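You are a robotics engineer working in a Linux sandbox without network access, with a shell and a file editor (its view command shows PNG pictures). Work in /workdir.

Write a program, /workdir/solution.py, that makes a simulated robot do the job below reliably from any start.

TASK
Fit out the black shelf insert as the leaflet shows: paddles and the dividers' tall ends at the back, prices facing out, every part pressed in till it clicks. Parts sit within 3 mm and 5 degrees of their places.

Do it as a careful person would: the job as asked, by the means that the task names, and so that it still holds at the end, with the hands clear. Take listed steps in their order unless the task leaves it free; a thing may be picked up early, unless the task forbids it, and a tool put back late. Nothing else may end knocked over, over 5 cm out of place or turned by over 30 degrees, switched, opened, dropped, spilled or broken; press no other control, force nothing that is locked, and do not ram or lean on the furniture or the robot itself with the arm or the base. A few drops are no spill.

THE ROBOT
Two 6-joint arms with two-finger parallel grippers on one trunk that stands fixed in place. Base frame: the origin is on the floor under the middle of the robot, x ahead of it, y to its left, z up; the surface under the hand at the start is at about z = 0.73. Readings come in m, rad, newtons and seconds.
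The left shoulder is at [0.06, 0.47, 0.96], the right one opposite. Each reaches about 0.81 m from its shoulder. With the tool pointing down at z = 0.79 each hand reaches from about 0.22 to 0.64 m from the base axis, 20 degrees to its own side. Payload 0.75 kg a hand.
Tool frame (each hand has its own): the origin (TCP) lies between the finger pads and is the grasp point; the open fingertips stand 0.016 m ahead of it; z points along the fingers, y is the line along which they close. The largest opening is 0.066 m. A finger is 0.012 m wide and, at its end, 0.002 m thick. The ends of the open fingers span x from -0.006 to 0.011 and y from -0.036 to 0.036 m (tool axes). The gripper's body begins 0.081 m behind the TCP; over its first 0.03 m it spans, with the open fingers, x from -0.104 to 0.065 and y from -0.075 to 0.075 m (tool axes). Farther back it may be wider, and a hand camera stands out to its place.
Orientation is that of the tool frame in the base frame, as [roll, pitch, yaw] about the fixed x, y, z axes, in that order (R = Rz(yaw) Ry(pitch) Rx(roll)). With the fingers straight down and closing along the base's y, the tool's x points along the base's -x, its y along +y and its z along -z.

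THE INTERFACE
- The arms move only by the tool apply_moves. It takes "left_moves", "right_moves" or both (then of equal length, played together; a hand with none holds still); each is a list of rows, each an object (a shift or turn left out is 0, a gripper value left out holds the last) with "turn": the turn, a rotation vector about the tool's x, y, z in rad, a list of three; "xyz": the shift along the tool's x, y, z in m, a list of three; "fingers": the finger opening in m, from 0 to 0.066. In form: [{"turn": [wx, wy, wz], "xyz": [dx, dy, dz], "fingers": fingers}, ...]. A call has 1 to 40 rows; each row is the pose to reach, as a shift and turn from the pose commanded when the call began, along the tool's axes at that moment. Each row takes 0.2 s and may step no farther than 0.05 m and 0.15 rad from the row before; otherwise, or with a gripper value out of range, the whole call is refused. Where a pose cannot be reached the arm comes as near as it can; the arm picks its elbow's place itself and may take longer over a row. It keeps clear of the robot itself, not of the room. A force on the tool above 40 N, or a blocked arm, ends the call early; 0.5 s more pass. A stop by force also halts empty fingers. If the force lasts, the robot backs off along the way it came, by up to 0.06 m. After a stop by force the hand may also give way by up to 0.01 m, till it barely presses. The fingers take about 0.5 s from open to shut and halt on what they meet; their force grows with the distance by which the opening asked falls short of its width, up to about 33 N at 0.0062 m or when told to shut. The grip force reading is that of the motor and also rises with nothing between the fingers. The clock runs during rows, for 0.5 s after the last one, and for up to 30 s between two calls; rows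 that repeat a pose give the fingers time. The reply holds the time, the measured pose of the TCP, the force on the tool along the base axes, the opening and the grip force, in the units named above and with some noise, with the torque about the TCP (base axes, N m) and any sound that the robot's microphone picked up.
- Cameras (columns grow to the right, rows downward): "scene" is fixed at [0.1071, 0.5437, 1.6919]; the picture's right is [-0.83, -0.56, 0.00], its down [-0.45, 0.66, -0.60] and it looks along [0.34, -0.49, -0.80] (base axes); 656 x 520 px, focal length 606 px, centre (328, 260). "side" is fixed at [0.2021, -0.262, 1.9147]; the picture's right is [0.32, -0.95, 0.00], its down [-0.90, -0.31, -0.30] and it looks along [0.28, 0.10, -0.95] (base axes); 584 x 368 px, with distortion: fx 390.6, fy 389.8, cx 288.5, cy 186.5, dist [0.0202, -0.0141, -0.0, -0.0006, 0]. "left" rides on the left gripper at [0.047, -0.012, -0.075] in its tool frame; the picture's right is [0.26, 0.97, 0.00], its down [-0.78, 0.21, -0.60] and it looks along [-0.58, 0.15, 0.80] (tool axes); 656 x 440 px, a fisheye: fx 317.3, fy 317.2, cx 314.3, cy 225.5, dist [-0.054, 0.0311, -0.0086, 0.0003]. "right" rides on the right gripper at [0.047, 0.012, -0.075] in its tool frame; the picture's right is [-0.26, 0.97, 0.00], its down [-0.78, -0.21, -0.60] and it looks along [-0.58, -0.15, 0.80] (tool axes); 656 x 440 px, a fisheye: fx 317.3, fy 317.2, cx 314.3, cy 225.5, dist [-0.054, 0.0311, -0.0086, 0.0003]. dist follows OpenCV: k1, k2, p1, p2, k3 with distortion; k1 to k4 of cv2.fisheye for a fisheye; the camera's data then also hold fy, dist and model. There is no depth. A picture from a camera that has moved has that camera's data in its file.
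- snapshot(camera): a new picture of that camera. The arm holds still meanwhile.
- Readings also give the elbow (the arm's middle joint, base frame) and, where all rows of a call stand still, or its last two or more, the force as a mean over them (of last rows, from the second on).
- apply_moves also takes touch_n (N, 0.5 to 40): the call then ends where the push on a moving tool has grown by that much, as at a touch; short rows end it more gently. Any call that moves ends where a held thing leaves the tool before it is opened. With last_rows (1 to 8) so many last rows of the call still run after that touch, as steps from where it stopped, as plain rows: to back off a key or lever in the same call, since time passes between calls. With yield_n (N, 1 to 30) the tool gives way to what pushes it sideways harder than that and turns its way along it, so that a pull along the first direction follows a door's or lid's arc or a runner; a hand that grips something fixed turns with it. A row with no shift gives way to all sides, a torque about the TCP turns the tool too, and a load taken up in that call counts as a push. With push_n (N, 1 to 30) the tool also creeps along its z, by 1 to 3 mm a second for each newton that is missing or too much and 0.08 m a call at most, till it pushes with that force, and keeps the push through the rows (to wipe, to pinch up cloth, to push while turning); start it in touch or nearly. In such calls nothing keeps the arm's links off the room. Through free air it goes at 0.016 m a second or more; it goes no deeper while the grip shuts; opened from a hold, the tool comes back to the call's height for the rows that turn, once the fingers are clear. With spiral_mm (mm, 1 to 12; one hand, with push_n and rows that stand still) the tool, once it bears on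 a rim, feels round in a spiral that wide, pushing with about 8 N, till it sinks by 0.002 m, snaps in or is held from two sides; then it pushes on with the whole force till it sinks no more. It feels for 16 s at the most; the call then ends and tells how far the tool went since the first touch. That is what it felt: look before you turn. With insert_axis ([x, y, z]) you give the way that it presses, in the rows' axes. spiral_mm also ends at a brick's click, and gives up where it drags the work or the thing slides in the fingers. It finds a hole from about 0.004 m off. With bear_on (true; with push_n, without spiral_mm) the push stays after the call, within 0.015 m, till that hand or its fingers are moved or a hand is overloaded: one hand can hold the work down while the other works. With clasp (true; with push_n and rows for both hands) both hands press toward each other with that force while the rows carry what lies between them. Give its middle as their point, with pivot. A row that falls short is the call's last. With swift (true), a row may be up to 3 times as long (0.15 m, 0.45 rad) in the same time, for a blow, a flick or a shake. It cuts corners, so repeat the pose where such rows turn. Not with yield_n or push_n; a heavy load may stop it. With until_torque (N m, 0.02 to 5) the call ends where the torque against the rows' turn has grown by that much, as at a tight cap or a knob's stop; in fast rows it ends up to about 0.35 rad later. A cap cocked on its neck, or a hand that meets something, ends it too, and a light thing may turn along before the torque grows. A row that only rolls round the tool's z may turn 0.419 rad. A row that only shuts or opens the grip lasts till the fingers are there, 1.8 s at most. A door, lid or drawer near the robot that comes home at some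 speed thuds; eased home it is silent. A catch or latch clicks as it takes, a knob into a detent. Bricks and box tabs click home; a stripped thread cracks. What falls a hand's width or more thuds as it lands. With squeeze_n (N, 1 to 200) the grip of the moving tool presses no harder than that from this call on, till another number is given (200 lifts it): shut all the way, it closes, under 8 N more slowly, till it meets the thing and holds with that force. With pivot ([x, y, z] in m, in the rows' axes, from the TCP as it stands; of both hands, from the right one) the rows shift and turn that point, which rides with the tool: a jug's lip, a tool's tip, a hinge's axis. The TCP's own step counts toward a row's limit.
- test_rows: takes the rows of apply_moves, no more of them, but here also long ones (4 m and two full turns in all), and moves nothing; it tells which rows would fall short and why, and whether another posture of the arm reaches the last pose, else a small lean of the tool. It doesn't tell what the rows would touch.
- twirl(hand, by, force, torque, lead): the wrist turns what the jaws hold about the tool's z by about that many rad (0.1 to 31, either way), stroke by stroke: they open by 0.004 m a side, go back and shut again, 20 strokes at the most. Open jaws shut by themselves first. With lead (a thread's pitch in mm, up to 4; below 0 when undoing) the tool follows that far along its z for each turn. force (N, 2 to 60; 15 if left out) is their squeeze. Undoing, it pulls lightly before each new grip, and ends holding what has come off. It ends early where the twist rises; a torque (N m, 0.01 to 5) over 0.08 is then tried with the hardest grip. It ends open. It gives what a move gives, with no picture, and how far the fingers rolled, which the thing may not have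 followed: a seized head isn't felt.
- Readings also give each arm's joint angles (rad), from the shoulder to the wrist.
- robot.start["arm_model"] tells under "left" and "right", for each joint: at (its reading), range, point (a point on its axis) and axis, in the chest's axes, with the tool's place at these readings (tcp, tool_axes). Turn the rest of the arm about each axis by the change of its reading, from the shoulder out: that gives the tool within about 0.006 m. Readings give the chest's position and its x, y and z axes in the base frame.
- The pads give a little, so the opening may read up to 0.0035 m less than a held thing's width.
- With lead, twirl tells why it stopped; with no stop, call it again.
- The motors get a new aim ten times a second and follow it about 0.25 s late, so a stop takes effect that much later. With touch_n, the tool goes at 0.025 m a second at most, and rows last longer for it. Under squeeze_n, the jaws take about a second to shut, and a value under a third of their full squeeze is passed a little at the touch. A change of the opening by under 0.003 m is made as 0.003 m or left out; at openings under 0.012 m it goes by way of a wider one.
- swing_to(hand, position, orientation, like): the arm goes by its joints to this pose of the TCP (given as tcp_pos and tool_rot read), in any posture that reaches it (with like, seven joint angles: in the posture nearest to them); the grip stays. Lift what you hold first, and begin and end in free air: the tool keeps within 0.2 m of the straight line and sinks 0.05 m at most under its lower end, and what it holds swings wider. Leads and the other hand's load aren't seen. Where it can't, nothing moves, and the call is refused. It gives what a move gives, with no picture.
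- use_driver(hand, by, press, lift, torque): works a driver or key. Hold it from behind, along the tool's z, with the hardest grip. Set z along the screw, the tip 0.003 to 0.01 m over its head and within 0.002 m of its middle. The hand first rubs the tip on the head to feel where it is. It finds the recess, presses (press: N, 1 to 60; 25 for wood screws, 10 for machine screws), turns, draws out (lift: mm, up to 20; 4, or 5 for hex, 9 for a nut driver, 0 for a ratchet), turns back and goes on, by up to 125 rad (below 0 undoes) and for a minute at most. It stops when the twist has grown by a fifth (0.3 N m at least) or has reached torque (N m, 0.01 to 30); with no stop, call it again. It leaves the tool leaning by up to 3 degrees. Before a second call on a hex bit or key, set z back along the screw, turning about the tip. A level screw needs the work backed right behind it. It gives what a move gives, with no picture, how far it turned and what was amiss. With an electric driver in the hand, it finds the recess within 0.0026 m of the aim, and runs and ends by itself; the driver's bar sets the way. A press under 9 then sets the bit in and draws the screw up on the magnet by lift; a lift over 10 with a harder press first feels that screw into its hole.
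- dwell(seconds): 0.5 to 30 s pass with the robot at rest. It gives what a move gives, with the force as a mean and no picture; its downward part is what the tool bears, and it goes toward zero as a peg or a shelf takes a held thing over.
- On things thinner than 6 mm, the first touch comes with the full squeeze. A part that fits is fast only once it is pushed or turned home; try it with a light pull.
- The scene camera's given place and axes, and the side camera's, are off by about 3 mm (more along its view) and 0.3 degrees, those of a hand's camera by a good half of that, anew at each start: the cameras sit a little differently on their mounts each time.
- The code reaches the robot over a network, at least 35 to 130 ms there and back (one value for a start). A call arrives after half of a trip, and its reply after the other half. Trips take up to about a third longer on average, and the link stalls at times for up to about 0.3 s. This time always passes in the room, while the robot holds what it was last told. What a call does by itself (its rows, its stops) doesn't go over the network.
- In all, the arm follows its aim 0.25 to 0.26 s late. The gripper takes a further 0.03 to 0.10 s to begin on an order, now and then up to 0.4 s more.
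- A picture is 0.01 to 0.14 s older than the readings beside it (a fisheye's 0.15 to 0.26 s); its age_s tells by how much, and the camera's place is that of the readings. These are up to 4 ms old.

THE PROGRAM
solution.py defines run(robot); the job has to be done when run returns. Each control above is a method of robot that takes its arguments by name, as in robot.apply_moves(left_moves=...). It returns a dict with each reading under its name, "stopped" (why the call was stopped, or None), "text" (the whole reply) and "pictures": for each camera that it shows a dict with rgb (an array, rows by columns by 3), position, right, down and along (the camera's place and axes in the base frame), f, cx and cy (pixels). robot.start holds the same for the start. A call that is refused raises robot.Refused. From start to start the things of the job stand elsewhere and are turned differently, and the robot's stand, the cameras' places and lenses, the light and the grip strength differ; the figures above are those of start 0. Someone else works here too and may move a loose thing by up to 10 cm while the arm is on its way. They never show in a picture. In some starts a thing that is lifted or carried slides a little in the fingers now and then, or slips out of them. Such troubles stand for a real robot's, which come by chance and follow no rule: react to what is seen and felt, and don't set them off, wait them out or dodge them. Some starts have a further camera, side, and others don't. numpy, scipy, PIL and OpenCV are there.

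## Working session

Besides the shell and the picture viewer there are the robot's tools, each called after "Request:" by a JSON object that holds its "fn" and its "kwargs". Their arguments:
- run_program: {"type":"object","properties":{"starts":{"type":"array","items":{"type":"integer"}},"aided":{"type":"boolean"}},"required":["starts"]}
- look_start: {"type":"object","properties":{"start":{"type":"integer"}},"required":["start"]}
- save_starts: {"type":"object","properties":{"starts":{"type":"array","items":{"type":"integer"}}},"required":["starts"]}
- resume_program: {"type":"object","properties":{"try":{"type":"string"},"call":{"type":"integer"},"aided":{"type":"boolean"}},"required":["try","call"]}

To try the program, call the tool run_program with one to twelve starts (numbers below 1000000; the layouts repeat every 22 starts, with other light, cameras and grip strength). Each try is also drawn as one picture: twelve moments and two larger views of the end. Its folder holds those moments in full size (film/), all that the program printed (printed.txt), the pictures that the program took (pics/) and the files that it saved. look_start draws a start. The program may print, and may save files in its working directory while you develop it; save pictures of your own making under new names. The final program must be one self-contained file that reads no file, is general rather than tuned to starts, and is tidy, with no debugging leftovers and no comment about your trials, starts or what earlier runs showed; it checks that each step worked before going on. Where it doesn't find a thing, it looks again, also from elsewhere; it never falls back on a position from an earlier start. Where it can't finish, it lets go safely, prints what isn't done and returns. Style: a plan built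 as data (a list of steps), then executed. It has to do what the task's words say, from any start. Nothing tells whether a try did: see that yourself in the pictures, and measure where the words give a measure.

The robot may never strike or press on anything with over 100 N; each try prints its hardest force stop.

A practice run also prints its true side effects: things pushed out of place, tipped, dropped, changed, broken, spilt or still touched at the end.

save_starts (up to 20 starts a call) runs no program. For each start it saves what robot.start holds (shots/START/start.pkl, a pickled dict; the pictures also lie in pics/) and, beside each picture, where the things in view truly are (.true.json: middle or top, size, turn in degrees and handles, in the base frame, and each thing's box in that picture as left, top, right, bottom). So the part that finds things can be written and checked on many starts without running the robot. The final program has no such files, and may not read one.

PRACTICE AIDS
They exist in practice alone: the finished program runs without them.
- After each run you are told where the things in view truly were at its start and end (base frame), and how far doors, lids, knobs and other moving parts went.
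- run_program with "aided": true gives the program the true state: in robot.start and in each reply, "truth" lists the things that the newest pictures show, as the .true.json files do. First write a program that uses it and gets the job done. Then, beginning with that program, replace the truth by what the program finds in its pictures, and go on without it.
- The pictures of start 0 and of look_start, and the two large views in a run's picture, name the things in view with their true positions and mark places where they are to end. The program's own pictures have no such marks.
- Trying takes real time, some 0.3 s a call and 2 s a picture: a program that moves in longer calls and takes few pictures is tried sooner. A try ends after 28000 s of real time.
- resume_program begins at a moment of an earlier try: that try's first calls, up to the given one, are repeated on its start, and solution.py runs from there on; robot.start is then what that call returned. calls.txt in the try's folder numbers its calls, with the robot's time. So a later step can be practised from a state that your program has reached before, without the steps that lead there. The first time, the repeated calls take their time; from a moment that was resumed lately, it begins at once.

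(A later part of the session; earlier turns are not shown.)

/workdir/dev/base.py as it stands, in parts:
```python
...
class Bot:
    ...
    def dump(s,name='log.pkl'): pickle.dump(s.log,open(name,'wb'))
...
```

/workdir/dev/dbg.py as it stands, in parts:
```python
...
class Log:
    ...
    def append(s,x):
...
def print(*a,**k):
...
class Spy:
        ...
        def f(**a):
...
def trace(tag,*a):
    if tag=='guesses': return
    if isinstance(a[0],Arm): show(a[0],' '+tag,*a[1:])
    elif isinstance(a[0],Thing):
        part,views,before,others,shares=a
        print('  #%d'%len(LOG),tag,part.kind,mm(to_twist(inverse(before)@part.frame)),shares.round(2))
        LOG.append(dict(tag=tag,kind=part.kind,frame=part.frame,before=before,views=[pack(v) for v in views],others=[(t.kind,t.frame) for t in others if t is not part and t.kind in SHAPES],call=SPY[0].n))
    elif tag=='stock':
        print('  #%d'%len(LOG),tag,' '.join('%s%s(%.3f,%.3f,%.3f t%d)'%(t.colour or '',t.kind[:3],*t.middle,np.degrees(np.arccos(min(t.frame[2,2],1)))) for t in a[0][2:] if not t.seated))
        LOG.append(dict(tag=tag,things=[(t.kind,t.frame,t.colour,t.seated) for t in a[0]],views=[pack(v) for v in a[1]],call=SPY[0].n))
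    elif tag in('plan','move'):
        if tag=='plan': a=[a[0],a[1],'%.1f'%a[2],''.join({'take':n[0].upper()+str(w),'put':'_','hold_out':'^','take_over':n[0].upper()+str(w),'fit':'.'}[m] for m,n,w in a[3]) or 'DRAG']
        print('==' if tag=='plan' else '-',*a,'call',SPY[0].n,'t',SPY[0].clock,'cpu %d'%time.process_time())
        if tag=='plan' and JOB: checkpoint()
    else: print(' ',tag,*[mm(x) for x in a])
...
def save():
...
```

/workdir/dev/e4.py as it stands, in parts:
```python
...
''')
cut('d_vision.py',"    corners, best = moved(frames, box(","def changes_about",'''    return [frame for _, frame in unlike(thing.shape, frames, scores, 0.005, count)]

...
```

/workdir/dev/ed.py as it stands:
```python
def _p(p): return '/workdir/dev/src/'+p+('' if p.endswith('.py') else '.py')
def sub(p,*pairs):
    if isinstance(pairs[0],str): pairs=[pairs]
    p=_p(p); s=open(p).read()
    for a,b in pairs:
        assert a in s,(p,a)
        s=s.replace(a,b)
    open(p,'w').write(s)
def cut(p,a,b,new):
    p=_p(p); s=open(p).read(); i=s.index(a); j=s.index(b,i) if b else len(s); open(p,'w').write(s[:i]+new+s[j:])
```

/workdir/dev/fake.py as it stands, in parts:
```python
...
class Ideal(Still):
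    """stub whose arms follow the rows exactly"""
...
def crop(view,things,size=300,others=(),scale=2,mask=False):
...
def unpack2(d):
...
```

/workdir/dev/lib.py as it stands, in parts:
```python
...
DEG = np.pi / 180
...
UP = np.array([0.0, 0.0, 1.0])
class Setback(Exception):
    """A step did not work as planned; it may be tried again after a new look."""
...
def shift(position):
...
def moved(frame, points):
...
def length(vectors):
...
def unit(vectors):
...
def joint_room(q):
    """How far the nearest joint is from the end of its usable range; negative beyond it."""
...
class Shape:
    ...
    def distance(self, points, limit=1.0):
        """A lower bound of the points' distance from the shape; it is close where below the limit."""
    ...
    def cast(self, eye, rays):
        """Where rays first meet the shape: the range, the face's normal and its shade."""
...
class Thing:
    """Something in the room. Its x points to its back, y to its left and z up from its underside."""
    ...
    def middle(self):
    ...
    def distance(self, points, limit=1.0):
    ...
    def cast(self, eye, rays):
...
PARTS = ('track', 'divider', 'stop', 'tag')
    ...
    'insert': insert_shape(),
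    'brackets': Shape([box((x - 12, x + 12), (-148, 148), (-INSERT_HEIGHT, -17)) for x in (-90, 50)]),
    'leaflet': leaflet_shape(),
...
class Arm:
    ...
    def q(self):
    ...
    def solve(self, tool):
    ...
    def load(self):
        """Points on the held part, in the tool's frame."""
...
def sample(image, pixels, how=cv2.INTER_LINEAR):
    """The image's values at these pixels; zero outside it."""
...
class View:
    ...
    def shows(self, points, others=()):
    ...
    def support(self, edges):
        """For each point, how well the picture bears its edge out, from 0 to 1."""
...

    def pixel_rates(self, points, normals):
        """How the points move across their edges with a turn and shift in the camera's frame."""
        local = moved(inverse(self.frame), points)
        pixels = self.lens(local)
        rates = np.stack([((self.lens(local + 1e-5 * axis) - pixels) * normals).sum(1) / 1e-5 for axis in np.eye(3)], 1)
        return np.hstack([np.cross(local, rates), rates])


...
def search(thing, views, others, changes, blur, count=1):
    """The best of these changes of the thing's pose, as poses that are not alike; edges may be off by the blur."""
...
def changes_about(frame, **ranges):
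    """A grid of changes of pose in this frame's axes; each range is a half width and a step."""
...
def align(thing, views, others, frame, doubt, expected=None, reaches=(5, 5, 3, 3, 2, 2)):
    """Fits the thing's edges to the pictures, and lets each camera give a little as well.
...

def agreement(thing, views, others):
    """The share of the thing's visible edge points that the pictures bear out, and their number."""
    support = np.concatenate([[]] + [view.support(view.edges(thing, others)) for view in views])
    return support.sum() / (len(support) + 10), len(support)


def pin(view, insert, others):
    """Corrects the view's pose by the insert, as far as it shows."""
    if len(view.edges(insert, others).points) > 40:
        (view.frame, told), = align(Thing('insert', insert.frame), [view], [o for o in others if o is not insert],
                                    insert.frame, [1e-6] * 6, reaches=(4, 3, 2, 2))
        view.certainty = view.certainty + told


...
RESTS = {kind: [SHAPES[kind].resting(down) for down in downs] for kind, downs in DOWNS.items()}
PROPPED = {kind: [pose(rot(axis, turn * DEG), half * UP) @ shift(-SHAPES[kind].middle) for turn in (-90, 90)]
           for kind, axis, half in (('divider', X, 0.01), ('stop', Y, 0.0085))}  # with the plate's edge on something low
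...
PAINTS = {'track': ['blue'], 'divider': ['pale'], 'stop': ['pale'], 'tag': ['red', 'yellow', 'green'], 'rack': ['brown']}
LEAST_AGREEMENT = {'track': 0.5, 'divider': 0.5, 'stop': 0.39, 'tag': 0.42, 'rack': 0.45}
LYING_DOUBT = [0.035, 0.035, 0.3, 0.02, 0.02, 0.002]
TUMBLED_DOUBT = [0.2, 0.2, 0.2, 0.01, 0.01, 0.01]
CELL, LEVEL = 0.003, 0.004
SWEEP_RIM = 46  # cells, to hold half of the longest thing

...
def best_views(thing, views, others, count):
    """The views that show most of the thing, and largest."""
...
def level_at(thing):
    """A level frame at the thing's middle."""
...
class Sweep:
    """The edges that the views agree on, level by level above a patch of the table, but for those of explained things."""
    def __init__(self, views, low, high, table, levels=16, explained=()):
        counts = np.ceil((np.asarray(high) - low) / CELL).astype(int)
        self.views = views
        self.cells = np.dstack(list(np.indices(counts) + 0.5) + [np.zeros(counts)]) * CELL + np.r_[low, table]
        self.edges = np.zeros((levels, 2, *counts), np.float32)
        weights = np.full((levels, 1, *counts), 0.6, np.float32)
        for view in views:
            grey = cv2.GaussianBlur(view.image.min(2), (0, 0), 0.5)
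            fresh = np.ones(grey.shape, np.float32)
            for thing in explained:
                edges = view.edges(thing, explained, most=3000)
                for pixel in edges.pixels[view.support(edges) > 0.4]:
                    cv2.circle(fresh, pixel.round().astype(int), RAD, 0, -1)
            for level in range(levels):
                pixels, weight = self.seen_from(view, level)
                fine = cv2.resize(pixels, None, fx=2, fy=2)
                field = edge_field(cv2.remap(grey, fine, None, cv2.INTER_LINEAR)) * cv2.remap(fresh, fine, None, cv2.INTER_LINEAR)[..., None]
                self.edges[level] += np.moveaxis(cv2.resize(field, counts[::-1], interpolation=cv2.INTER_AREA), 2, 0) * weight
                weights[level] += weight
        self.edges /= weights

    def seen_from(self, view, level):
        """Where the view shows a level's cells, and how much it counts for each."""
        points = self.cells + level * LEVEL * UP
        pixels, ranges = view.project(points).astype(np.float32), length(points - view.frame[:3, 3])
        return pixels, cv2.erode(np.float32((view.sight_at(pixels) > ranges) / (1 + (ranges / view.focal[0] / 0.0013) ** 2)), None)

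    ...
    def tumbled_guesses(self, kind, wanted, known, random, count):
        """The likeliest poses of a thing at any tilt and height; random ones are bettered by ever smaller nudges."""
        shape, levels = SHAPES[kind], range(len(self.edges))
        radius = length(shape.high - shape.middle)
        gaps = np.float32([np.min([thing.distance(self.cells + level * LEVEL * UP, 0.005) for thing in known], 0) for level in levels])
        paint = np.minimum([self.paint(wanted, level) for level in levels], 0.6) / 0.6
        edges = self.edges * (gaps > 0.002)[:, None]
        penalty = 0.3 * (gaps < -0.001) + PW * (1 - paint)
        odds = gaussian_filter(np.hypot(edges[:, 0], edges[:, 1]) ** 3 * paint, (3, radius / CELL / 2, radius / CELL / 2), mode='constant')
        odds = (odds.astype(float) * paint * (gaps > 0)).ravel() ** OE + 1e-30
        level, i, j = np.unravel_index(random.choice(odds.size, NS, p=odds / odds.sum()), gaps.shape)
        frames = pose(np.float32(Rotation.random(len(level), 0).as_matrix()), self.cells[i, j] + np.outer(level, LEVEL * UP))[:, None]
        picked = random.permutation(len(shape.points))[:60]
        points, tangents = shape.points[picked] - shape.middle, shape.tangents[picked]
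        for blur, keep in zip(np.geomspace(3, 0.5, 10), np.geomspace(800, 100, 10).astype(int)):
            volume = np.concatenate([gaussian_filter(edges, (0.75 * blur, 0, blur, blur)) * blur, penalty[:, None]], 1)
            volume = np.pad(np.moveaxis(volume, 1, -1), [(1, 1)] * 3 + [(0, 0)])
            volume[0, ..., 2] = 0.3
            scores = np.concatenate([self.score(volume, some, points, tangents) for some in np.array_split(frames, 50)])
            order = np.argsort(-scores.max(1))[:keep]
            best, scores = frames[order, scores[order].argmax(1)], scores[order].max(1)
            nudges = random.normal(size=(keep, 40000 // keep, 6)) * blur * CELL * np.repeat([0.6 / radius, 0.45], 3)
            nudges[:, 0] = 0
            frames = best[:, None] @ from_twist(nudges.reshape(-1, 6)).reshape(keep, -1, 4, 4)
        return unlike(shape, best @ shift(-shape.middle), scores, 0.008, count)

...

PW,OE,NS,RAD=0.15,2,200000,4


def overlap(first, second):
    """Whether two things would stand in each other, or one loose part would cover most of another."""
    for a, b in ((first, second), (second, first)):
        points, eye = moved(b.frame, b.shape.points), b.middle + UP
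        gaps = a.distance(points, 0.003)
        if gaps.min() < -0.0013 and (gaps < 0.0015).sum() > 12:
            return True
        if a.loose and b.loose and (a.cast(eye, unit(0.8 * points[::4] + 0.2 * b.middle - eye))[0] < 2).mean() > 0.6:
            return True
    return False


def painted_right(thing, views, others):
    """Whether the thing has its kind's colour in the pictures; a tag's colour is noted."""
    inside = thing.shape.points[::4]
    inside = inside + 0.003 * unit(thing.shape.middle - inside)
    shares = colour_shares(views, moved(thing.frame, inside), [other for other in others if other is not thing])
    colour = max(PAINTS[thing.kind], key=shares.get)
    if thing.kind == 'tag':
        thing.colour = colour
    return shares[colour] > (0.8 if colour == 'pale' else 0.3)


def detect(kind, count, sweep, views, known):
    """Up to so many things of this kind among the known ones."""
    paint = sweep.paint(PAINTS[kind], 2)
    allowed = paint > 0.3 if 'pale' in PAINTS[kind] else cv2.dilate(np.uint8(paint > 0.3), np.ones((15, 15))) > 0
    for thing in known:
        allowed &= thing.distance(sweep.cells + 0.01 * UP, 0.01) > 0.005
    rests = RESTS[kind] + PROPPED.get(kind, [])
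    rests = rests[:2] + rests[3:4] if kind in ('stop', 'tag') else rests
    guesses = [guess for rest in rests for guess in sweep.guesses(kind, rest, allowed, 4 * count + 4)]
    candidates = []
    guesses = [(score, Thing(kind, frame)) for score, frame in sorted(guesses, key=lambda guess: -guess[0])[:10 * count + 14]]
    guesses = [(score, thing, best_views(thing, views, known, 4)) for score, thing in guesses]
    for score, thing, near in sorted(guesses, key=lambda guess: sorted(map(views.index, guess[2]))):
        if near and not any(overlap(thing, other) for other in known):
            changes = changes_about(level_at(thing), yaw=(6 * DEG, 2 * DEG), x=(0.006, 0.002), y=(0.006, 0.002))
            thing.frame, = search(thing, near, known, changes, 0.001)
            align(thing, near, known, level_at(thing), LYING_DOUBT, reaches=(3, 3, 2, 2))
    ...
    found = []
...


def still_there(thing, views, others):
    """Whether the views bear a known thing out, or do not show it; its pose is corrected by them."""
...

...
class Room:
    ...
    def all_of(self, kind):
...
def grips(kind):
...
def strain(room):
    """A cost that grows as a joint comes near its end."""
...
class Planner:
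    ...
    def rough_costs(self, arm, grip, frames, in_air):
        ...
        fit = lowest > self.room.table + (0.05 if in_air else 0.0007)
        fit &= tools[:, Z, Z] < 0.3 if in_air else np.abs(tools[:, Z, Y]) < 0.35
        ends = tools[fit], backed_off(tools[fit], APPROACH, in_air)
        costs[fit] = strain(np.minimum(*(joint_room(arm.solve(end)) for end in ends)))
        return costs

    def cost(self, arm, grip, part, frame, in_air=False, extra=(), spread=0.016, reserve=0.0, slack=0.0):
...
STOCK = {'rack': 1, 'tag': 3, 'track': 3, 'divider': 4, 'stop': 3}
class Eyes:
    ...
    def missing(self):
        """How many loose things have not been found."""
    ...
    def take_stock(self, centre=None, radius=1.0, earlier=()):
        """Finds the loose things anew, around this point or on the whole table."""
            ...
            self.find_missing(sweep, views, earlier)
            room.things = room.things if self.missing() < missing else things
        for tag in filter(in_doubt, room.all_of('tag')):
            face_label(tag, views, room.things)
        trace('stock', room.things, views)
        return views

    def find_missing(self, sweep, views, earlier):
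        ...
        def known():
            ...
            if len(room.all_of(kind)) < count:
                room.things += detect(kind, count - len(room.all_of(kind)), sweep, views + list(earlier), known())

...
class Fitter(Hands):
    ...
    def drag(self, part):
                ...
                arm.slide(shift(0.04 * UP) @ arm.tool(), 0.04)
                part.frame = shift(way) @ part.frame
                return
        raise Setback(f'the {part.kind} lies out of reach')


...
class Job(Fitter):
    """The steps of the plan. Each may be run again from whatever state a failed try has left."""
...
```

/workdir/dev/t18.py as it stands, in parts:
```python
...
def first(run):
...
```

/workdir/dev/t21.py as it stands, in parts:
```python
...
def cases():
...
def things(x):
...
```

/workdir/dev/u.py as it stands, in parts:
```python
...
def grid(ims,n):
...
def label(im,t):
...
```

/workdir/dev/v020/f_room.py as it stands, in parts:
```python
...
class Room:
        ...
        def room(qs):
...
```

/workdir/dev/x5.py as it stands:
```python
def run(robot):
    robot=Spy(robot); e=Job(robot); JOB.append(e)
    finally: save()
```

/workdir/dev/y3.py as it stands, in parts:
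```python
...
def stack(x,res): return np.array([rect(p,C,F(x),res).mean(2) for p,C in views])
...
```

```bash
cd /workdir/dev; cat > e.tmp.py <<'EOF'
from ed import *
sub('e_find',('RAD, 0, -1)','2, 0, -1)'),('''PW,OE,NS,RAD=0.15,2,200000,4


''',''),('PW * (1 - paint)','0.15 * (1 - paint)'),('** OE +','** 2 +'),('odds.size, NS,','odds.size, 200000,'))
cut('e_find','def detect(kind','def still_there','''def confirm(kind, guesses, views, known, doubt):
    """Fits things of this kind to the views from these guesses; returns them with their agreement, likeliest first."""
    guesses = [(score, Thing(kind, frame)) for score, frame in guesses]
    guesses = [(score, thing, best_views(thing, views, known, 4)) for score, thing in guesses]
    fitted = []
    for score, thing, near in sorted(guesses, key=lambda guess: sorted(map(views.index, guess[2]))):
        if near:
            changes = changes_about(level_at(thing), yaw=(6 * DEG, 2 * DEG), x=(0.006, 0.002), y=(0.006, 0.002),
                                    z=(0.4 * doubt[5], 0.002))
            thing.frame, = search(thing, near, known, changes, 0.001)
            align(thing, near, known, level_at(thing), doubt, reaches=(3, 3, 2, 2) if doubt is LYING_DOUBT else (5, 4, 3, 3, 2, 2))
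            share, seen = agreement(thing, near, known)
            if seen > 60 and painted_right(thing, near, known) and not any(overlap(thing, other) for other in known):
                fitted.append((share + score, share, thing))
    trace('confirm', kind, [(round(c[0] - c[1], 2), round(c[1], 2)) for c in sorted(fitted, key=lambda option: -option[0])[:8]])
    return [(share, thing) for _, share, thing in sorted(fitted, key=lambda option: -option[0])]


def detect(kind, count, sweep, views, known):
    """Up to so many things of this kind that rest on the table among the known ones."""
    paint = sweep.paint(PAINTS[kind], 2)
    allowed = paint > 0.3 if 'pale' in PAINTS[kind] else cv2.dilate(np.uint8(paint > 0.3), np.ones((15, 15))) > 0
    for thing in known:
        allowed &= thing.distance(sweep.cells + 0.01 * UP, 0.01) > 0.005
    rests = RESTS[kind] + PROPPED.get(kind, [])
    rests = rests[:2] + rests[3:4] if kind in ('stop', 'tag') else rests
    guesses = [guess for rest in rests for guess in sweep.guesses(kind, rest, allowed, 4 * count + 4)]
    guesses = [(score, frame) for score, frame in sorted(guesses, key=lambda guess: -guess[0])[:10 * count + 14]
               if not any(overlap(Thing(kind, frame), other) for other in known)]
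    found = []
    for share, thing in confirm(kind, guesses, views, known, LYING_DOUBT):
        if share > LEAST_AGREEMENT[kind] and len(found) < count and not any(overlap(thing, other) for other in found):
            found.append(thing)
    return found


def detect_tumbled(kind, sweep, views, known, random):
    """A part of this kind that has come to lie on or against something, in a list; that is empty if none shows."""
    wanted = [colour for colour in PAINTS[kind] if colour not in [thing.colour for thing in known]]
    guesses = sweep.tumbled_guesses(kind, wanted, known, random, 16)
    return [thing for share, thing in confirm(kind, guesses, views, known, TUMBLED_DOUBT)
            if share > LEAST_AGREEMENT[kind] + 0.1][:1]


''')
sub('h_eyes','''            room.things = room.things if self.missing() < missing else things
''','''            room.things = room.things if self.missing() < missing else things
        for kind in PARTS:
            for _ in range(STOCK[kind] - len(room.all_of(kind))):
                sweep = Sweep(views, low, high, room.table, TUMBLED_LEVELS, room.things)
                room.things += detect_tumbled(kind, sweep, views, room.things, room.random)
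''')
sub('e_find',('SWEEP_RIM = 46','TUMBLED_LEVELS = 25\nSWEEP_RIM = 46'))
sub('g_plan',('np.abs(tools[:, Z, Y]) < 0.35','np.abs(tools[:, Z, Y]) < 0.65'),
 ('''        costs[fit] = strain(np.minimum(*(joint_room(arm.solve(end)) for end in ends)))
        return costs
''','''        costs[fit] = strain(np.minimum(*(joint_room(arm.solve(end)) for end in ends)))
        return costs if in_air else costs + 3 * np.maximum(np.abs(tools[:, Z, Y]) - 0.35, 0)
'''))
sub('j_fit',("""                part.frame = shift(way) @ part.frame
                return
        raise Setback(f'the {part.kind} lies out of reach')
""","""                part.frame = shift(way) @ part.frame
                return
"""))
EOF
python3 e.tmp.py; sed -i "s/    if tag=='guesses': return/    if tag=='guesses': return\n    if tag=='confirm': return print(' ',tag,a[0],' '.join('%.2f\/%.2f'%x for x in a[1]))/" dbg.py; python3 mk.py dbg.py x5.py; cat mk.py; cat fake.py | head -60; cat t18.py
```

```text
2337 lines
import glob,sys,os
os.chdir('/workdir/dev')
parts=[open(f).read().strip('\n') for f in sorted(glob.glob('src/*.py'))]
src='\n\n\n'.join(parts)+'\n'
open('lib.py','w').write(src)
for f in sys.argv[1:]: src+='\n\n'+open(f).read()
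open('/workdir/solution.py','w').write(src)
print(len(src.splitlines()),'lines')
from lib import *
import u
class Still:
    """robot stub that only serves the start pictures"""
    class Refused(Exception): pass
    def __init__(s,n): s.start=u.start(n)
    def snapshot(s,camera): return s.start
    def swing_to(s,**k): return s.start
def overlay(view,things,scale=2,g=0.8,others=(),mask=True):
    rgb=u.gam(view.rgb,g)
    if mask: rgb=np.where((view.sight<1000)[...,None],(rgb*0.7+[0,0,60]).astype(np.uint8),rgb)
    im=cv2.resize(rgb,None,fx=scale,fy=scale,interpolation=cv2.INTER_CUBIC)
    for t in things:
        for p in view.edges(t,others,2000).pixels:
            x,y=np.round((p+0.5)*scale-0.5).astype(int); im[y:y+(2 if scale>1 else 1),x:x+(2 if scale>1 else 1)]=(255,0,0)
    return im
class Ideal(Still):
    """stub whose arms follow the rows exactly"""
    def __init__(s,n):
        s.start=u.start(n); s.calls=0; s.rows=0
        s.P={h:pose(Rotation.from_euler('xyz',s.start[h+'_tool_rot']).as_matrix(),s.start[h+'_tcp_pos']) for h in('left','right')}
        s.C={h:inverse(s.P[h])@picture_frame(s.start['pictures'][h]) for h in s.P}
    def reply(s):
        r=dict(s.start,stopped=None)
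        for h,P in s.P.items(): r[h+'_tcp_pos']=P[:3,3]; r[h+'_tool_rot']=Rotation.from_matrix(P[:3,:3]).as_euler('xyz')
        return r
    def swing_to(s,hand,position,orientation,like): s.P[hand]=pose(Rotation.from_euler('xyz',orientation).as_matrix(),position); return s.reply()
    def apply_moves(s,**k):
        for h in s.P:
            if h+'_moves' in k:
                F=np.array([np.eye(4)]+[from_twist(m['turn']+m['xyz']) for m in k[h+'_moves']]); d,a=apart(F[:-1],F[1:]); assert d.max()<.05 and a.max()<.15,(d,a)
                s.P[h]=s.P[h]@F[-1]; s.calls+=1; s.rows+=len(F)
        return s.reply()
    def snapshot(s,camera):
        p=dict(s.start['pictures'][camera])
        if camera in s.P: C=s.P[camera]@s.C[camera]; p.update(position=C[:3,3],right=C[:3,0],down=C[:3,1],along=C[:3,2])
        return dict(pictures={camera:p})
import pickle,glob,time
np.set_printoptions(precision=3,suppress=True,linewidth=200)
def unpack(d):
    v=View.__new__(View); v.__dict__.update(d); v.sight=v.sight if v.sight.dtype==np.uint16 else np.uint16(np.round(v.sight*1e3)); return v
def load(s,run='011'):
    d=pickle.load(open(f'/workdir/runs/{run}_start{s}/log.pkl','rb')); e=Eyes(Ideal(s))
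    for a,k,l in zip(e.arms,d['arms'],d['lenses']): a.__dict__.update(k); e.lenses[a]=unpack(l)
    e.room.insert=Thing('insert',d['insert']); e.room.things=[e.room.insert]
    return e,{k:list(map(unpack,d[k])) for k in('cal','fixed','survey')}
def crop(view,things,size=300,others=(),scale=2,mask=False):
    im=overlay(view,things,scale,others=others,mask=mask); c=view.project(things[0].middle)*scale
    x=int(np.clip(c[0]-size/2,0,im.shape[1]-size)); y=int(np.clip(c[1]-size/2,0,im.shape[0]-size)); return im[y:y+size,x:x+size].copy()
NAME={'pusher track':'track','shelf divider':'divider','front stop':'stop','tag rack':'rack'}
def compare(s,things):
    tr=[t for t in u.truth(s)]
    for t in things:
        c=min(tr,key=lambda k:length(np.array(k['centre'])-t.middle)); tilt=np.degrees(np.arccos(t.frame[2,2]))
        print(' ',t.kind,NAME.get(c['name'],c['name']),((t.middle-c['centre'])*1e3).round(1),round(tilt),c['tilt'],getattr(t,'share',0),t.colour or '')
def seat(ins,x,y,turn=0): return ins.frame@pose(rot(Z,turn),[x*MM,y*MM,0])
def true_things(tr,rng=None,table=.73):
    out=[]
    for c in tr:
        k=NAME.get(c['name'],'tag' if 'lane tag' in c['name'] else None)
from t14 import *
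import lib
def first(run):
    f=open(f'/workdir/runs/{run}/log.pkl','rb'); x=pickle.load(f); return x[0] if isinstance(x,list) else x
def bench(run):
    x=first(run); s=int(run.split('start')[1])%22; e=Job(Ideal(1)); T=[Thing(k,f) for k,f,c,_ in x['things']]
    e.room.insert=T[0]; e.room.things=T[:2]; views=[unpack2(v) for v in x['views']]; e.look_over=lambda *a: views
    C={}; lib.print=lambda k,*a,**kw: C.__setitem__(k,a[0])
    t0=time.time(); e.take_stock(); fix=shift([.59,-.02,.752])@inverse(T[0].frame); out=[]
    tr=[(NAME.get(c['name'],'tag' if 'lane tag' in c['name'] else None),np.array(c['centre']),c) for c in u.truth(s)]; used=set()
    for t in e.room.things[2:]:
        if t.kind=='leaflet': continue
        d,i=min((length(moved(fix,t.middle)-p),i) for i,(k,p,c) in enumerate(tr) if k==t.kind)
        bad=d>.008 or i in used; used.add(i)
        if bad: out.append('BAD %s %s d%.0f %s'%(t.kind,t.middle,d*1e3,getattr(t,'share','')))
    print(run,'%ds'%(time.time()-t0),'missing',e.missing(),out,' | '.join('%s %s / %s'%(k[:3],[c[1] for c in v if c[2]],[c[1] for c in v if not c[2]][:4]) for k,v in C.items() if k in('divider','stop','track')),flush=True)
if __name__=='__main__':
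    for r in sys.argv[1:]: bench(r)
```

```bash
cd /workdir/dev; cat > t23.py <<'EOF'
from t21 import *
import lib
C=cases(); fix=np.array([-.0045,.0095,-.001])
lib.print=lambda *a,**k: None
for i in map(int,sys.argv[1:]):
    x=C[i]; vs=[unpack2(v) for v in x['views']]; T=things(x); c=x['centre']
    if x.get('truth'):
        T=[t for t in T if not t.loose or any(length(t.middle-q['centre'])<.022 for q in x['truth']) or length((t.middle-c)[:2])>.2 or t.middle[1]<-.2]
    e=Job(Ideal(1)); e.room.things=list(T); e.room.insert=T[0]; e.look_over=lambda *a: vs
    m0=e.missing(); t0=time.time(); e.take_stock(c,.17)
    out=[]
    for t in e.room.things:
        if t not in T:
            tr=sorted([(round(1e3*length(q['centre']+fix-t.middle)),q['tilt']) for q in x.get('truth') or [dict(name='stop',centre=[.449,-.017,.749],tilt=0)] if t.kind in q['name']])
            out.append((t.kind,t.colour,round(np.degrees(np.arccos(t.frame[2,2]))),tr[:1]))
            if t.kind!='rack':
                holds=list(itertools.product(e.arms,grips(t.kind)))
    print(i,x['kind'],'missing',m0,'->',e.missing(),'%ds'%(time.time()-t0),out,flush=True)
EOF
export OMP_NUM_THREADS=1; (python3 t23.py 0 1 2 3 4 5 > o1.txt 2>&1 & python3 t23.py 6 7 8 9 10 > o2.txt 2>&1; wait); cat o1.txt o2.txt
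```

```text
0 stop missing 1 -> 0 17s [('stop', None, 64, [(4, 63)])]
1 tag missing 2 -> 0 15s [('stop', None, 1, [(218, 0)]), ('tag', 'red', 74, [(3, 107)])]
2 tag missing 3 -> 1 24s [('tag', 'yellow', 74, [(6, 76)]), ('tag', 'red', 107, [(3, 107)])]
3 tag missing 4 -> 1 45s [('stop', None, 63, [(4, 63)]), ('tag', 'red', 107, [(3, 107)]), ('tag', 'green', 73, [(2, 74)])]
4 track missing 1 -> 0 4s [('track', None, 0, [(6, 0)])]
5 divider missing 3 -> 2 34s [('divider', None, 87, [(9, 72)])]
6 divider missing 3 -> 3 36s [('tag', 'yellow', 2, [(5, 8)])]
7 divider missing 4 -> 1 45s [('divider', None, 95, [(155, 73)]), ('divider', None, 98, [(1, 98)]), ('divider', None, 72, [(2, 73)])]
8 stop missing 5 -> 2 62s [('track', None, 0, [(5, 0)]), ('divider', None, 97, [(2, 98)]), ('stop', None, 139, [(3, 139)])]
9 track missing 6 -> 1 73s [('track', None, 0, [(6, 0)]), ('track', None, 1, [(2, 0)]), ('divider', None, 98, [(1, 98)]), ('divider', None, 59, [(168, 74)]), ('stop', None, 139, [(3, 139)])]
10 stop missing 1 -> 0 17s [('stop', None, 136, [(3, 0)])]
```

```bash
cd /workdir/dev; cat > e.tmp.py <<'EOF'
from ed import *
cut('e_find','def overlap(first','def painted_right','''def overlap(new, old):
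    """Whether a new thing would stand in an old one, or lie mostly over or under a loose part."""
    for a, b in ((new, old), (old, new)):
        gaps = a.distance(moved(b.frame, b.shape.points), 0.003)
        if gaps.min() < -0.0013 and (gaps < 0.0015).sum() > 12:
            return True
    inner, eye = 0.8 * moved(new.frame, new.shape.points[::4]) + 0.2 * new.middle, new.middle + UP
    return old.loose and new.loose and (old.cast(eye, unit(inner - eye))[0] < 2).mean() > 0.6


''')
EOF
python3 e.tmp.py; python3 mk.py dbg.py x5.py; cat > t23.py <<'EOF'
from t21 import *
import lib
C=cases(); fix=np.array([-.0045,.0095,-.001]); ims=[]
lib.print=lambda *a,**k: None
for i in map(int,sys.argv[2:]):
    x=C[i]; vs=[unpack2(v) for v in x['views']]; T=things(x); c=x['centre']
    if x.get('truth'):
        T=[t for t in T if not t.loose or any(length(t.middle-q['centre'])<.022 for q in x['truth']) or length((t.middle-c)[:2])>.2 or t.middle[1]<-.2]
    e=Job(Ideal(1)); e.room.things=list(T); e.room.insert=T[0]; e.look_over=lambda *a: vs
    m0=e.missing(); t0=time.time(); e.take_stock(c,.17)
    out=[]
    for t in e.room.things:
        if t not in T:
            tr=sorted([(round(1e3*length(q['centre']+fix-t.middle)),q['tilt']) for q in x.get('truth') or [dict(name='stop',centre=[.449,-.017,.749],tilt=0)] if t.kind in q['name']])
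            near=best_views(t,vs,e.room.things,4); sh=agreement(t,near,e.room.things)
            out.append((t.kind,t.colour,round(np.degrees(np.arccos(t.frame[2,2]))),tr[:1],'%.2f %d'%sh))
            if not tr or tr[0][0]>7: ims+=[u.label(crop(v,[t],345,e.room.things,1.5),str(i)) for v in near[:2]]
    print(i,x['kind'],'missing',m0,'->',e.missing(),'%ds'%(time.time()-t0),out,flush=True)
if ims: u.save(sys.argv[1],u.grid(ims,4))
EOF
export OMP_NUM_THREADS=1; (python3 t23.py a 1 5 6 > o1.txt 2>&1 & python3 t23.py b 7 9 > o2.txt 2>&1; wait); cat o1.txt o2.txt; python3 -c "
import cv2,numpy as np
a,b=[cv2.imread('/workdir/view/%s.png'%n) for n in 'ab']; w=max(a.shape[1],b.shape[1]); p=lambda x: np.pad(x,((0,0),(0,w-x.shape[1]),(0,0))); cv2.imwrite('/workdir/view/a.png',np.vstack([p(a),p(b)]))"
```

```text
2335 lines
1 tag missing 2 -> 0 16s [('stop', None, 1, [(218, 0)], '0.40 693'), ('tag', 'red', 74, [(3, 107)], '0.81 624')]
5 divider missing 3 -> 2 36s [('divider', None, 87, [(9, 72)], '0.52 824')]
6 divider missing 3 -> 3 37s [('tag', 'yellow', 2, [(5, 8)], '0.38 422')]
7 divider missing 4 -> 1 49s [('divider', None, 95, [(155, 73)], '0.51 629'), ('divider', None, 98, [(1, 98)], '0.80 862'), ('divider', None, 72, [(2, 73)], '0.67 584')]
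9 track missing 6 -> 1 75s [('track', None, 0, [(6, 0)], '0.78 991'), ('track', None, 1, [(2, 0)], '0.75 1045'), ('divider', None, 98, [(1, 98)], '0.78 954'), ('divider', None, 59, [(168, 74)], '0.65 618'), ('stop', None, 139, [(3, 139)], '0.61 750')]
```

View /workdir/view/a.png

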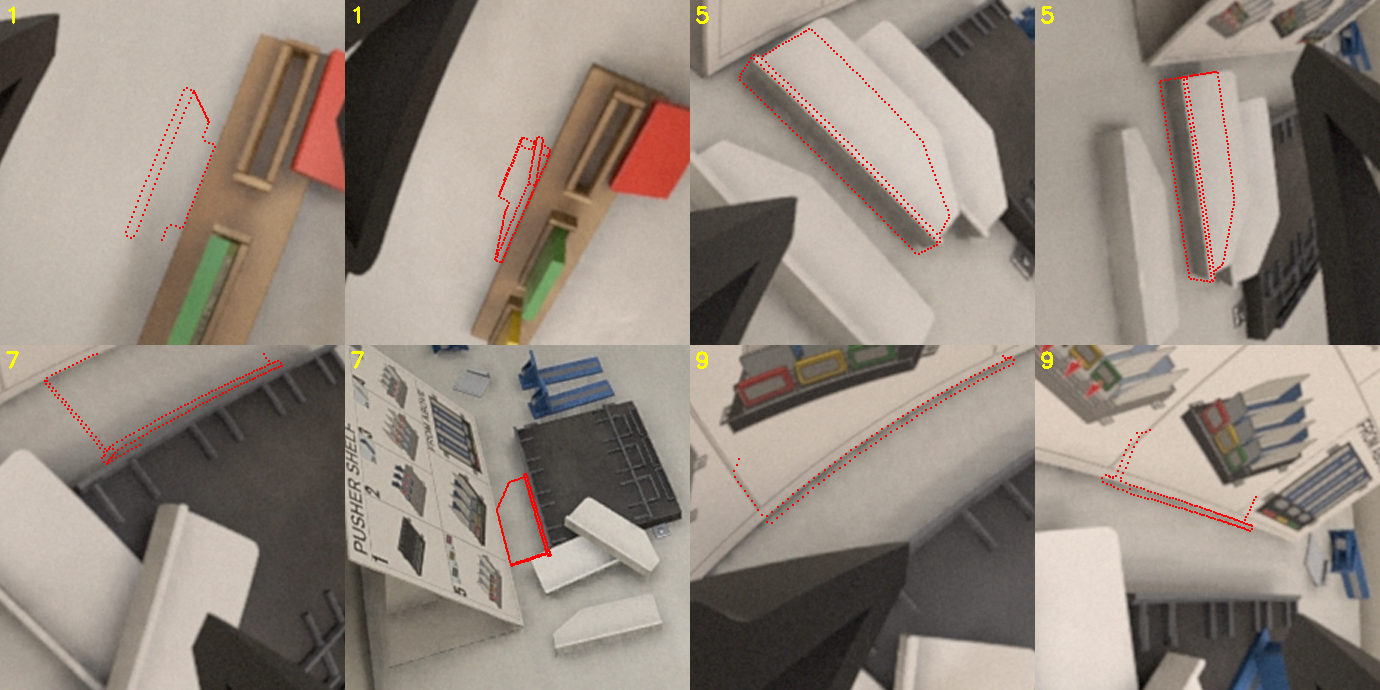

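```bash
cd /workdir/dev; cat > e.tmp.py <<'EOF'
from ed import *
sub('d_vision','''    def pixel_rates(self, points, normals):''','''    def unexplained(self, things):
        """A picture that is 0 along the edges that these things account for, and 1 elsewhere."""
        mask = np.ones(self.sight.shape, np.float32)
        for thing in things:
            edges = self.edges(thing, things, most=3000)
            along = 3 * edges.normals[:, ::-1] * [1, -1]
            strokes = np.stack([edges.pixels - along, edges.pixels + along], 1)[self.support(edges) > 0.4]
            cv2.polylines(mask, list(strokes.round().astype(np.int32)), False, 0, 2)
        return mask

    def pixel_rates(self, points, normals):''')
cut('d_vision','def agreement(','def pin(','''def agreement(thing, views, others, masks=None):
    """The share of the thing's visible edge points that the pictures bear out, and their number.

    With a mask for each view, the points on its zeros are left out.
    """
    found, count = 0.0, 0
    for view in views:
        edges = view.edges(thing, others)
        counted = sample(masks[view], edges.pixels) if masks else np.ones(len(edges.pixels))
        found, count = found + view.support(edges) @ counted, count + counted.sum()
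    return found / (count + 10), count


''')
cut('e_find','''            fresh = np.ones(grey''','''            for level in range(levels):''','''            fresh = view.unexplained(explained)
''')
cut('e_find','def confirm(','def still_there','''def confirm(kind, guesses, views, known, doubt):
    """Fits things of this kind to the views from these guesses; returns those that agree with their share, best first."""
    guesses = [(score, Thing(kind, frame)) for score, frame in guesses]
    guesses = [(score, thing, best_views(thing, views, known, 4)) for score, thing in guesses]
    fitted, masks = [], {}
    for score, thing, near in sorted(guesses, key=lambda guess: sorted(map(views.index, guess[2]))):
        if not near:
            continue
        changes = changes_about(level_at(thing), yaw=(6 * DEG, 2 * DEG), x=(0.006, 0.002), y=(0.006, 0.002),
                                z=(0.4 * doubt[5], 0.002))
        thing.frame, = search(thing, near, known, changes, 0.001)
        align(thing, near, known, level_at(thing), doubt, reaches=(3, 3, 2, 2) if doubt is LYING_DOUBT else (5, 4, 3, 3, 2, 2))
        if (agreement(thing, near, known)[0] > LEAST_AGREEMENT[kind] and painted_right(thing, near, known)
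                and not any(overlap(thing, other) for other in known)):
            masks.update({view: view.unexplained(known) for view in near if view not in masks})
            share, seen = agreement(thing, near, known, masks)
            if seen > 60 and share > LEAST_AGREEMENT[kind]:
                fitted.append((share + score, share, thing))
    trace('confirm', kind, [(round(c[0] - c[1], 2), round(c[1], 2)) for c in sorted(fitted, key=lambda option: -option[0])[:8]])
    return [(share, thing) for _, share, thing in sorted(fitted, key=lambda option: -option[0])]


def resting_guesses(kind, count, sweep, known):
    """The likeliest poses for so many things of this kind that rest on the table among the known ones."""
    paint = sweep.paint(PAINTS[kind], 2)
    allowed = paint > 0.3 if 'pale' in PAINTS[kind] else cv2.dilate(np.uint8(paint > 0.3), np.ones((15, 15))) > 0
    for thing in known:
        allowed &= thing.distance(sweep.cells + 0.01 * UP, 0.01) > 0.005
    rests = RESTS[kind] + PROPPED.get(kind, [])
    rests = rests[:2] + rests[3:4] if kind in ('stop', 'tag') else rests
    guesses = [guess for rest in rests for guess in sweep.guesses(kind, rest, allowed, 4 * count + 4)]
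    return [(score, frame) for score, frame in sorted(guesses, key=lambda guess: -guess[0])[:10 * count + 14]
            if not any(overlap(Thing(kind, frame), other) for other in known)]


def detect(kind, count, sweep, views, known, random):
    """Up to so many things of this kind: those that clearly rest on the table, then tumbled ones, then doubtful ones."""
    found = []

    def accept(candidates, least):
        for share, thing in candidates:
            if share > least and len(found) < count and not any(overlap(thing, other) for other in found):
                found.append(thing)

    resting = confirm(kind, resting_guesses(kind, count, sweep, known), views, known, LYING_DOUBT)
    accept(resting, LEAST_AGREEMENT[kind] + CLEARLY)
    if len(found) < count and kind in PARTS:
        things = known + found
        wanted = [colour for colour in PAINTS[kind] if colour not in [thing.colour for thing in things]]
        guesses = sweep.beyond(things).tumbled_guesses(kind, wanted, things, random, 16)
        accept(confirm(kind, guesses, views, things, TUMBLED_DOUBT), LEAST_AGREEMENT[kind] + CLEARLY)
    accept(resting, LEAST_AGREEMENT[kind])
    return found


''')
sub('e_find',('TUMBLED_LEVELS = 25\n',''),('LYING_DOUBT = [','CLEARLY = 0.1  # how much more agreement leaves no doubt\nLYING_DOUBT = ['),
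('''    def seen_from(self''','''    def beyond(self, things):
        """A higher sweep of the same patch, without what these things account for."""
        return Sweep(self.views, *self.patch, 25, things)

    def seen_from(self'''),('        self.views = views\n','        self.views, self.patch = views, (low, high, table)\n'))
sub('h_eyes',('''        for kind in PARTS:
            for _ in range(STOCK[kind] - len(room.all_of(kind))):
                sweep = Sweep(views, low, high, room.table, TUMBLED_LEVELS, room.things)
                room.things += detect_tumbled(kind, sweep, views, room.things, room.random)
''',''),('views + list(earlier), known())','views + list(earlier), known(), room.random)'))
EOF
python3 e.tmp.py; python3 mk.py dbg.py x5.py; cat > cat2.py <<'EOF'
import cv2,numpy as np,os
ims=[cv2.imread(f'/workdir/view/{n}.png') for n in 'ab' if os.path.exists(f'/workdir/view/{n}.png')]
if ims:
    w=max(a.shape[1] for a in ims); cv2.imwrite('/workdir/view/a.png',np.vstack([np.pad(x,((0,0),(0,w-x.shape[1]),(0,0))) for x in ims]))
EOF
rm -f ../view/[ab].png; export OMP_NUM_THREADS=1; (python3 t23.py a 0 1 2 3 4 5 6 > o1.txt 2>&1 & python3 t23.py b 7 8 9 10 > o2.txt 2>&1; wait); cat o1.txt o2.txt; python3 cat2.py
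```

```text
2359 lines
0 stop missing 1 -> 0 15s [('stop', None, 64, [(4, 63)], '0.73 695')]
1 tag missing 2 -> 1 36s [('tag', 'red', 74, [(3, 107)], '0.82 624')]
2 tag missing 3 -> 2 37s [('tag', 'yellow', 74, [(6, 76)], '0.84 499')]
3 tag missing 4 -> 2 25s [('tag', 'red', 73, [(3, 107)], '0.80 589'), ('stop', None, 63, [(4, 63)], '0.64 663')]
4 track missing 1 -> 0 3s [('track', None, 0, [(6, 0)], '0.77 866')]
5 divider missing 3 -> 2 80s [('divider', None, 71, [(2, 72)], '0.68 859')]
6 divider missing 3 -> 2 48s [('rack', None, 1, [(5, 0)], '0.72 561'), ('tag', 'yellow', 4, [(6, 8)], '0.56 427'), ('tag', 'green', 4, [(3, 8)], '0.47 352'), ('tag', 'red', 1, [(3, 0)], '0.73 432'), ('divider', None, 121, [(4, 117)], '0.66 745')]
7 divider missing 4 -> 3 51s [('divider', None, 98, [(1, 98)], '0.80 862')]
8 stop missing 5 -> 3 35s [('track', None, 0, [(5, 0)], '0.76 784'), ('divider', None, 97, [(2, 98)], '0.64 942')]
9 track missing 6 -> 3 46s [('track', None, 0, [(6, 0)], '0.78 991'), ('track', None, 1, [(2, 0)], '0.75 1045'), ('divider', None, 98, [(1, 98)], '0.78 954')]
10 stop missing 1 -> 1 15s []
```

```bash
cd /workdir/dev; cat > t22.py <<'EOF'
from t21 import *
import lib,os
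C=cases(); ims=[]
fix=np.array([-.0045,.0095,-.001])
for i in map(int,sys.argv[1:]):
    x=C[i]; vs=[unpack2(v) for v in x['views']]; T=things(x); c=x['centre']; kind=x['kind']
    if x.get('truth'):
        T=[t for t in T if not t.loose or any(length(t.middle-q['centre'])<.022 for q in x['truth']) or length((t.middle-c)[:2])>.2 or t.middle[1]<-.2]
    known=[t for t in T if t.kind!='brackets']
    t0=time.time(); sw=Sweep(vs,c[:2]-.2,c[:2]+.2,T[0].frame[2,3]-.022,25,known); t1=time.time(); masks={v:v.unexplained(known) for v in vs}
    TR=[q for q in x.get('truth') or [dict(name='stop',centre=[.449,-.017,.751],tilt=138)] if kind in q['name'] and length((q['centre']-c)[:2])<.12]
    out=[]
    for seed in range(3):
        G=sw.tumbled_guesses(kind,[x['colour']] if x['colour'] else PAINTS[kind],known,np.random.default_rng(seed),16); R=[]
        for n,(score,fr) in enumerate(G):
            t=Thing(kind,fr); near=best_views(t,vs,known,4)
            if not near: continue
            t.frame,=search(t,near,known,changes_about(level_at(t),yaw=(6*DEG,2*DEG),x=(.006,.002),y=(.006,.002),z=(.004,.002)),.001)
            align(t,near,known,level_at(t),TUMBLED_DOUBT,reaches=(5,4,3,3,2,2)); sh,seen=agreement(t,near,known,masks)
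            tilt=np.degrees(np.arccos(t.frame[2,2]))
            ok=any(length(q['centre']+fix-t.middle)<.008 and min(abs(tilt-q['tilt']),abs(180-tilt-q['tilt']) if kind=='tag' else 99)<6 for q in TR)
            R.append((sh,agreement(t,near,known)[0],score,n,ok,painted_right(t,near,known) and not any(overlap(t,o) for o in known)))
        R.sort(key=lambda r:-r[0]); f=lambda r: '%.2f/%.2f s%.2f #%d%s'%(*r[:4],'' if r[5] else 'x')
        out.append('OK %s (%d) bad %s'%([f(r) for r in R if r[4]][:1],sum(r[4] for r in R),[f(r) for r in R if not r[4] and r[5]][:1]))
    print(i,kind,'%.0fs'%(time.time()-t1),' | '.join(out),flush=True)
EOF
export OMP_NUM_THREADS=1; (python3 t22.py 0 3 5 6 > o1.txt 2>&1 & python3 t22.py 7 8 10 > o2.txt 2>&1; wait); cat o1.txt o2.txt
```

```text
0 stop 39s OK ['0.74/0.73 s0.11 #3'] (2) bad ['0.45/0.47 s0.13 #0'] | OK ['0.73/0.73 s0.13 #0'] (2) bad ['0.14/0.35 s0.07 #11'] | OK ['0.73/0.72 s0.15 #0'] (1) bad ['0.13/0.24 s0.06 #8']
3 tag 42s OK ['0.85/0.86 s0.03 #2'] (6) bad ['0.26/0.28 s0.01 #10'] | OK ['0.85/0.86 s0.03 #3'] (9) bad ['0.35/0.30 s0.00 #14'] | OK ['0.85/0.86 s0.03 #0'] (7) bad ['0.33/0.29 s0.01 #11']
5 divider 40s OK ['0.75/0.75 s0.19 #4'] (4) bad ['0.61/0.61 s0.17 #15'] | OK ['0.73/0.73 s0.22 #5'] (2) bad ['0.56/0.56 s0.22 #12'] | OK ['0.72/0.73 s0.17 #10'] (1) bad ['0.48/0.49 s0.18 #4']
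6 divider 35s OK ['0.85/0.86 s0.15 #2x'] (6) bad ['0.62/0.64 s0.14 #6'] | OK ['0.85/0.86 s0.19 #13x'] (7) bad ['0.60/0.61 s0.20 #3'] | OK ['0.85/0.86 s0.16 #3x'] (5) bad ['0.60/0.62 s0.16 #4']
7 divider 31s OK ['0.80/0.80 s0.20 #0'] (8) bad ['0.45/0.45 s0.13 #14'] | OK ['0.80/0.80 s0.18 #4'] (6) bad ['0.45/0.45 s0.18 #6'] | OK ['0.80/0.80 s0.15 #4'] (5) bad ['0.38/0.38 s0.15 #3']
8 stop 46s OK [] (0) bad ['0.47/0.46 s0.11 #0'] | OK [] (0) bad ['0.47/0.47 s0.12 #0'] | OK [] (0) bad ['0.47/0.47 s0.12 #0']
10 stop 46s OK [] (0) bad ['0.22/0.28 s0.06 #9'] | OK [] (0) bad ['0.20/0.28 s0.06 #8'] | OK ['0.61/0.65 s0.09 #0'] (1) bad ['0.26/0.39 s0.06 #3']
```

```bash
cd /workdir/dev; cat > t24.py <<'EOF'
from t21 import *
import lib,os,pickle
C=cases(); fix=np.array([-.0045,.0095,-.001]); lib.print=lambda *a,**k: None
def setup(i):
    x=C[i]; vs=[unpack2(v) for v in x['views']]; T=things(x); c=x['centre']; kind=x['kind']
    if x.get('truth'):
        T=[t for t in T if not t.loose or any(length(t.middle-q['centre'])<.022 for q in x['truth']) or length((t.middle-c)[:2])>.2 or t.middle[1]<-.2]
    known=[t for t in T if t.kind!='brackets']
    if i==8:
        if not os.path.exists('k8.pkl'):
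            sw=Sweep(vs,c[:2]-.2,c[:2]+.2,T[0].frame[2,3]-.022); K=[]
            for k in ('track','divider','divider'): K+=detect(k,1,sw,vs,known+K,np.random.default_rng(0))
            pickle.dump([(t.kind,t.frame) for t in K],open('k8.pkl','wb'))
        known+=[Thing(*a) for a in pickle.load(open('k8.pkl','rb'))]
    TR=[q for q in x.get('truth') or [dict(name='stop',centre=[.449,-.017,.751],tilt=138)] if kind in q['name'] and length((q['centre']-c)[:2])<.12]
    return x,vs,known,c,kind,TR,T[0].frame[2,3]-.022
if __name__=='__main__':
  for i in map(int,sys.argv[2:]):
    x,vs,known,c,kind,TR,table=setup(i); masks={v:v.unexplained(known) for v in vs}
    for P in eval(sys.argv[1]):
        lib.SOFT,lib.OE,lib.PW,lib.DIV=P
        sw=Sweep(vs,c[:2]-.2,c[:2]+.2,table,25,known); out=[]; t1=time.time()
        for seed in range(4):
            G=sw.tumbled_guesses(kind,[x['colour']] if x['colour'] else PAINTS[kind],known,np.random.default_rng(seed),16); R=[]
            for n,(score,fr) in enumerate(G):
                t=Thing(kind,fr); near=best_views(t,vs,known,4)
                if not near or min(length(q['centre']+fix-t.middle) for q in TR)>.025: continue
                t.frame,=search(t,near,known,changes_about(level_at(t),yaw=(6*DEG,2*DEG),x=(.006,.002),y=(.006,.002),z=(.004,.002)),.001)
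                align(t,near,known,level_at(t),TUMBLED_DOUBT,reaches=(5,4,3,3,2,2)); sh,seen=agreement(t,near,known,masks)
                tilt=np.degrees(np.arccos(t.frame[2,2]))
                R.append(sh*any(length(q['centre']+fix-t.middle)<.008 and min(abs(tilt-q['tilt']),abs(180-tilt-q['tilt']) if kind=='tag' else 99)<6 for q in TR))
            out.append('%d/%d %.2f'%(sum(r>.49 for r in R),len(R),max(R+[0])))
        print(i,kind,P,'%.0fs'%(time.time()-t1),' | '.join(out),flush=True)
EOF
cat > e.tmp.py <<'EOF'
from ed import *
sub('e_find',('fresh = view.unexplained(explained)','fresh = np.maximum(view.unexplained(explained), SOFT)'),('** 2 + 1e-30','** OE + 1e-30'),('0.15 * (1 - paint)','PW * (1 - paint)'),
('def overlap(','SOFT,OE,PW,DIV=0,2,.15,0\ndef overlap('))
EOF
python3 e.tmp.py; python3 mk.py dbg.py x5.py; export OMP_NUM_THREADS=1; Q='[(0,2,.15,0),(0,1,.15,0),(.4,2,.15,0),(.4,1,.15,0),(.4,1,.3,0),(.4,.5,.15,0)]'; (python3 t24.py $Q 8 > o1.txt 2>&1 & python3 t24.py $Q 10 > o2.txt 2>&1; wait); cat o1.txt o2.txt
```

```text
2360 lines
8 stop (0, 2, 0.15, 0) 50s 1/13 0.59 | 0/9 0.00 | 2/14 0.65 | 1/4 0.65
8 stop (0, 1, 0.15, 0) 46s 2/12 0.59 | 2/12 0.60 | 3/12 0.64 | 1/6 0.59
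8 stop (0.4, 2, 0.15, 0) 46s 3/12 0.65 | 2/14 0.59 | 2/15 0.59 | 0/7 0.45
8 stop (0.4, 1, 0.15, 0) 48s 1/11 0.59 | 3/11 0.61 | 2/12 0.65 | 2/12 0.65
8 stop (0.4, 1, 0.3, 0) 51s 1/14 0.59 | 2/16 0.59 | 4/16 0.66 | 1/10 0.66
8 stop (0.4, 0.5, 0.15, 0) 48s 2/11 0.59 | 3/14 0.61 | 3/14 0.65 | 1/10 0.59
10 stop (0, 2, 0.15, 0) 34s 0/0 0.00 | 0/0 0.00 | 1/1 0.61 | 0/0 0.00
10 stop (0, 1, 0.15, 0) 37s 0/0 0.00 | 0/0 0.00 | 1/1 0.61 | 0/0 0.00
10 stop (0.4, 2, 0.15, 0) 32s 0/0 0.00 | 0/0 0.00 | 0/0 0.00 | 0/0 0.00
10 stop (0.4, 1, 0.15, 0) 34s 0/0 0.00 | 0/0 0.00 | 0/0 0.00 | 0/0 0.00
10 stop (0.4, 1, 0.3, 0) 37s 0/0 0.00 | 0/0 0.00 | 0/1 0.00 | 0/0 0.00
10 stop (0.4, 0.5, 0.15, 0) 35s 1/1 0.49 | 0/0 0.00 | 0/1 0.00 | 0/0 0.00
```

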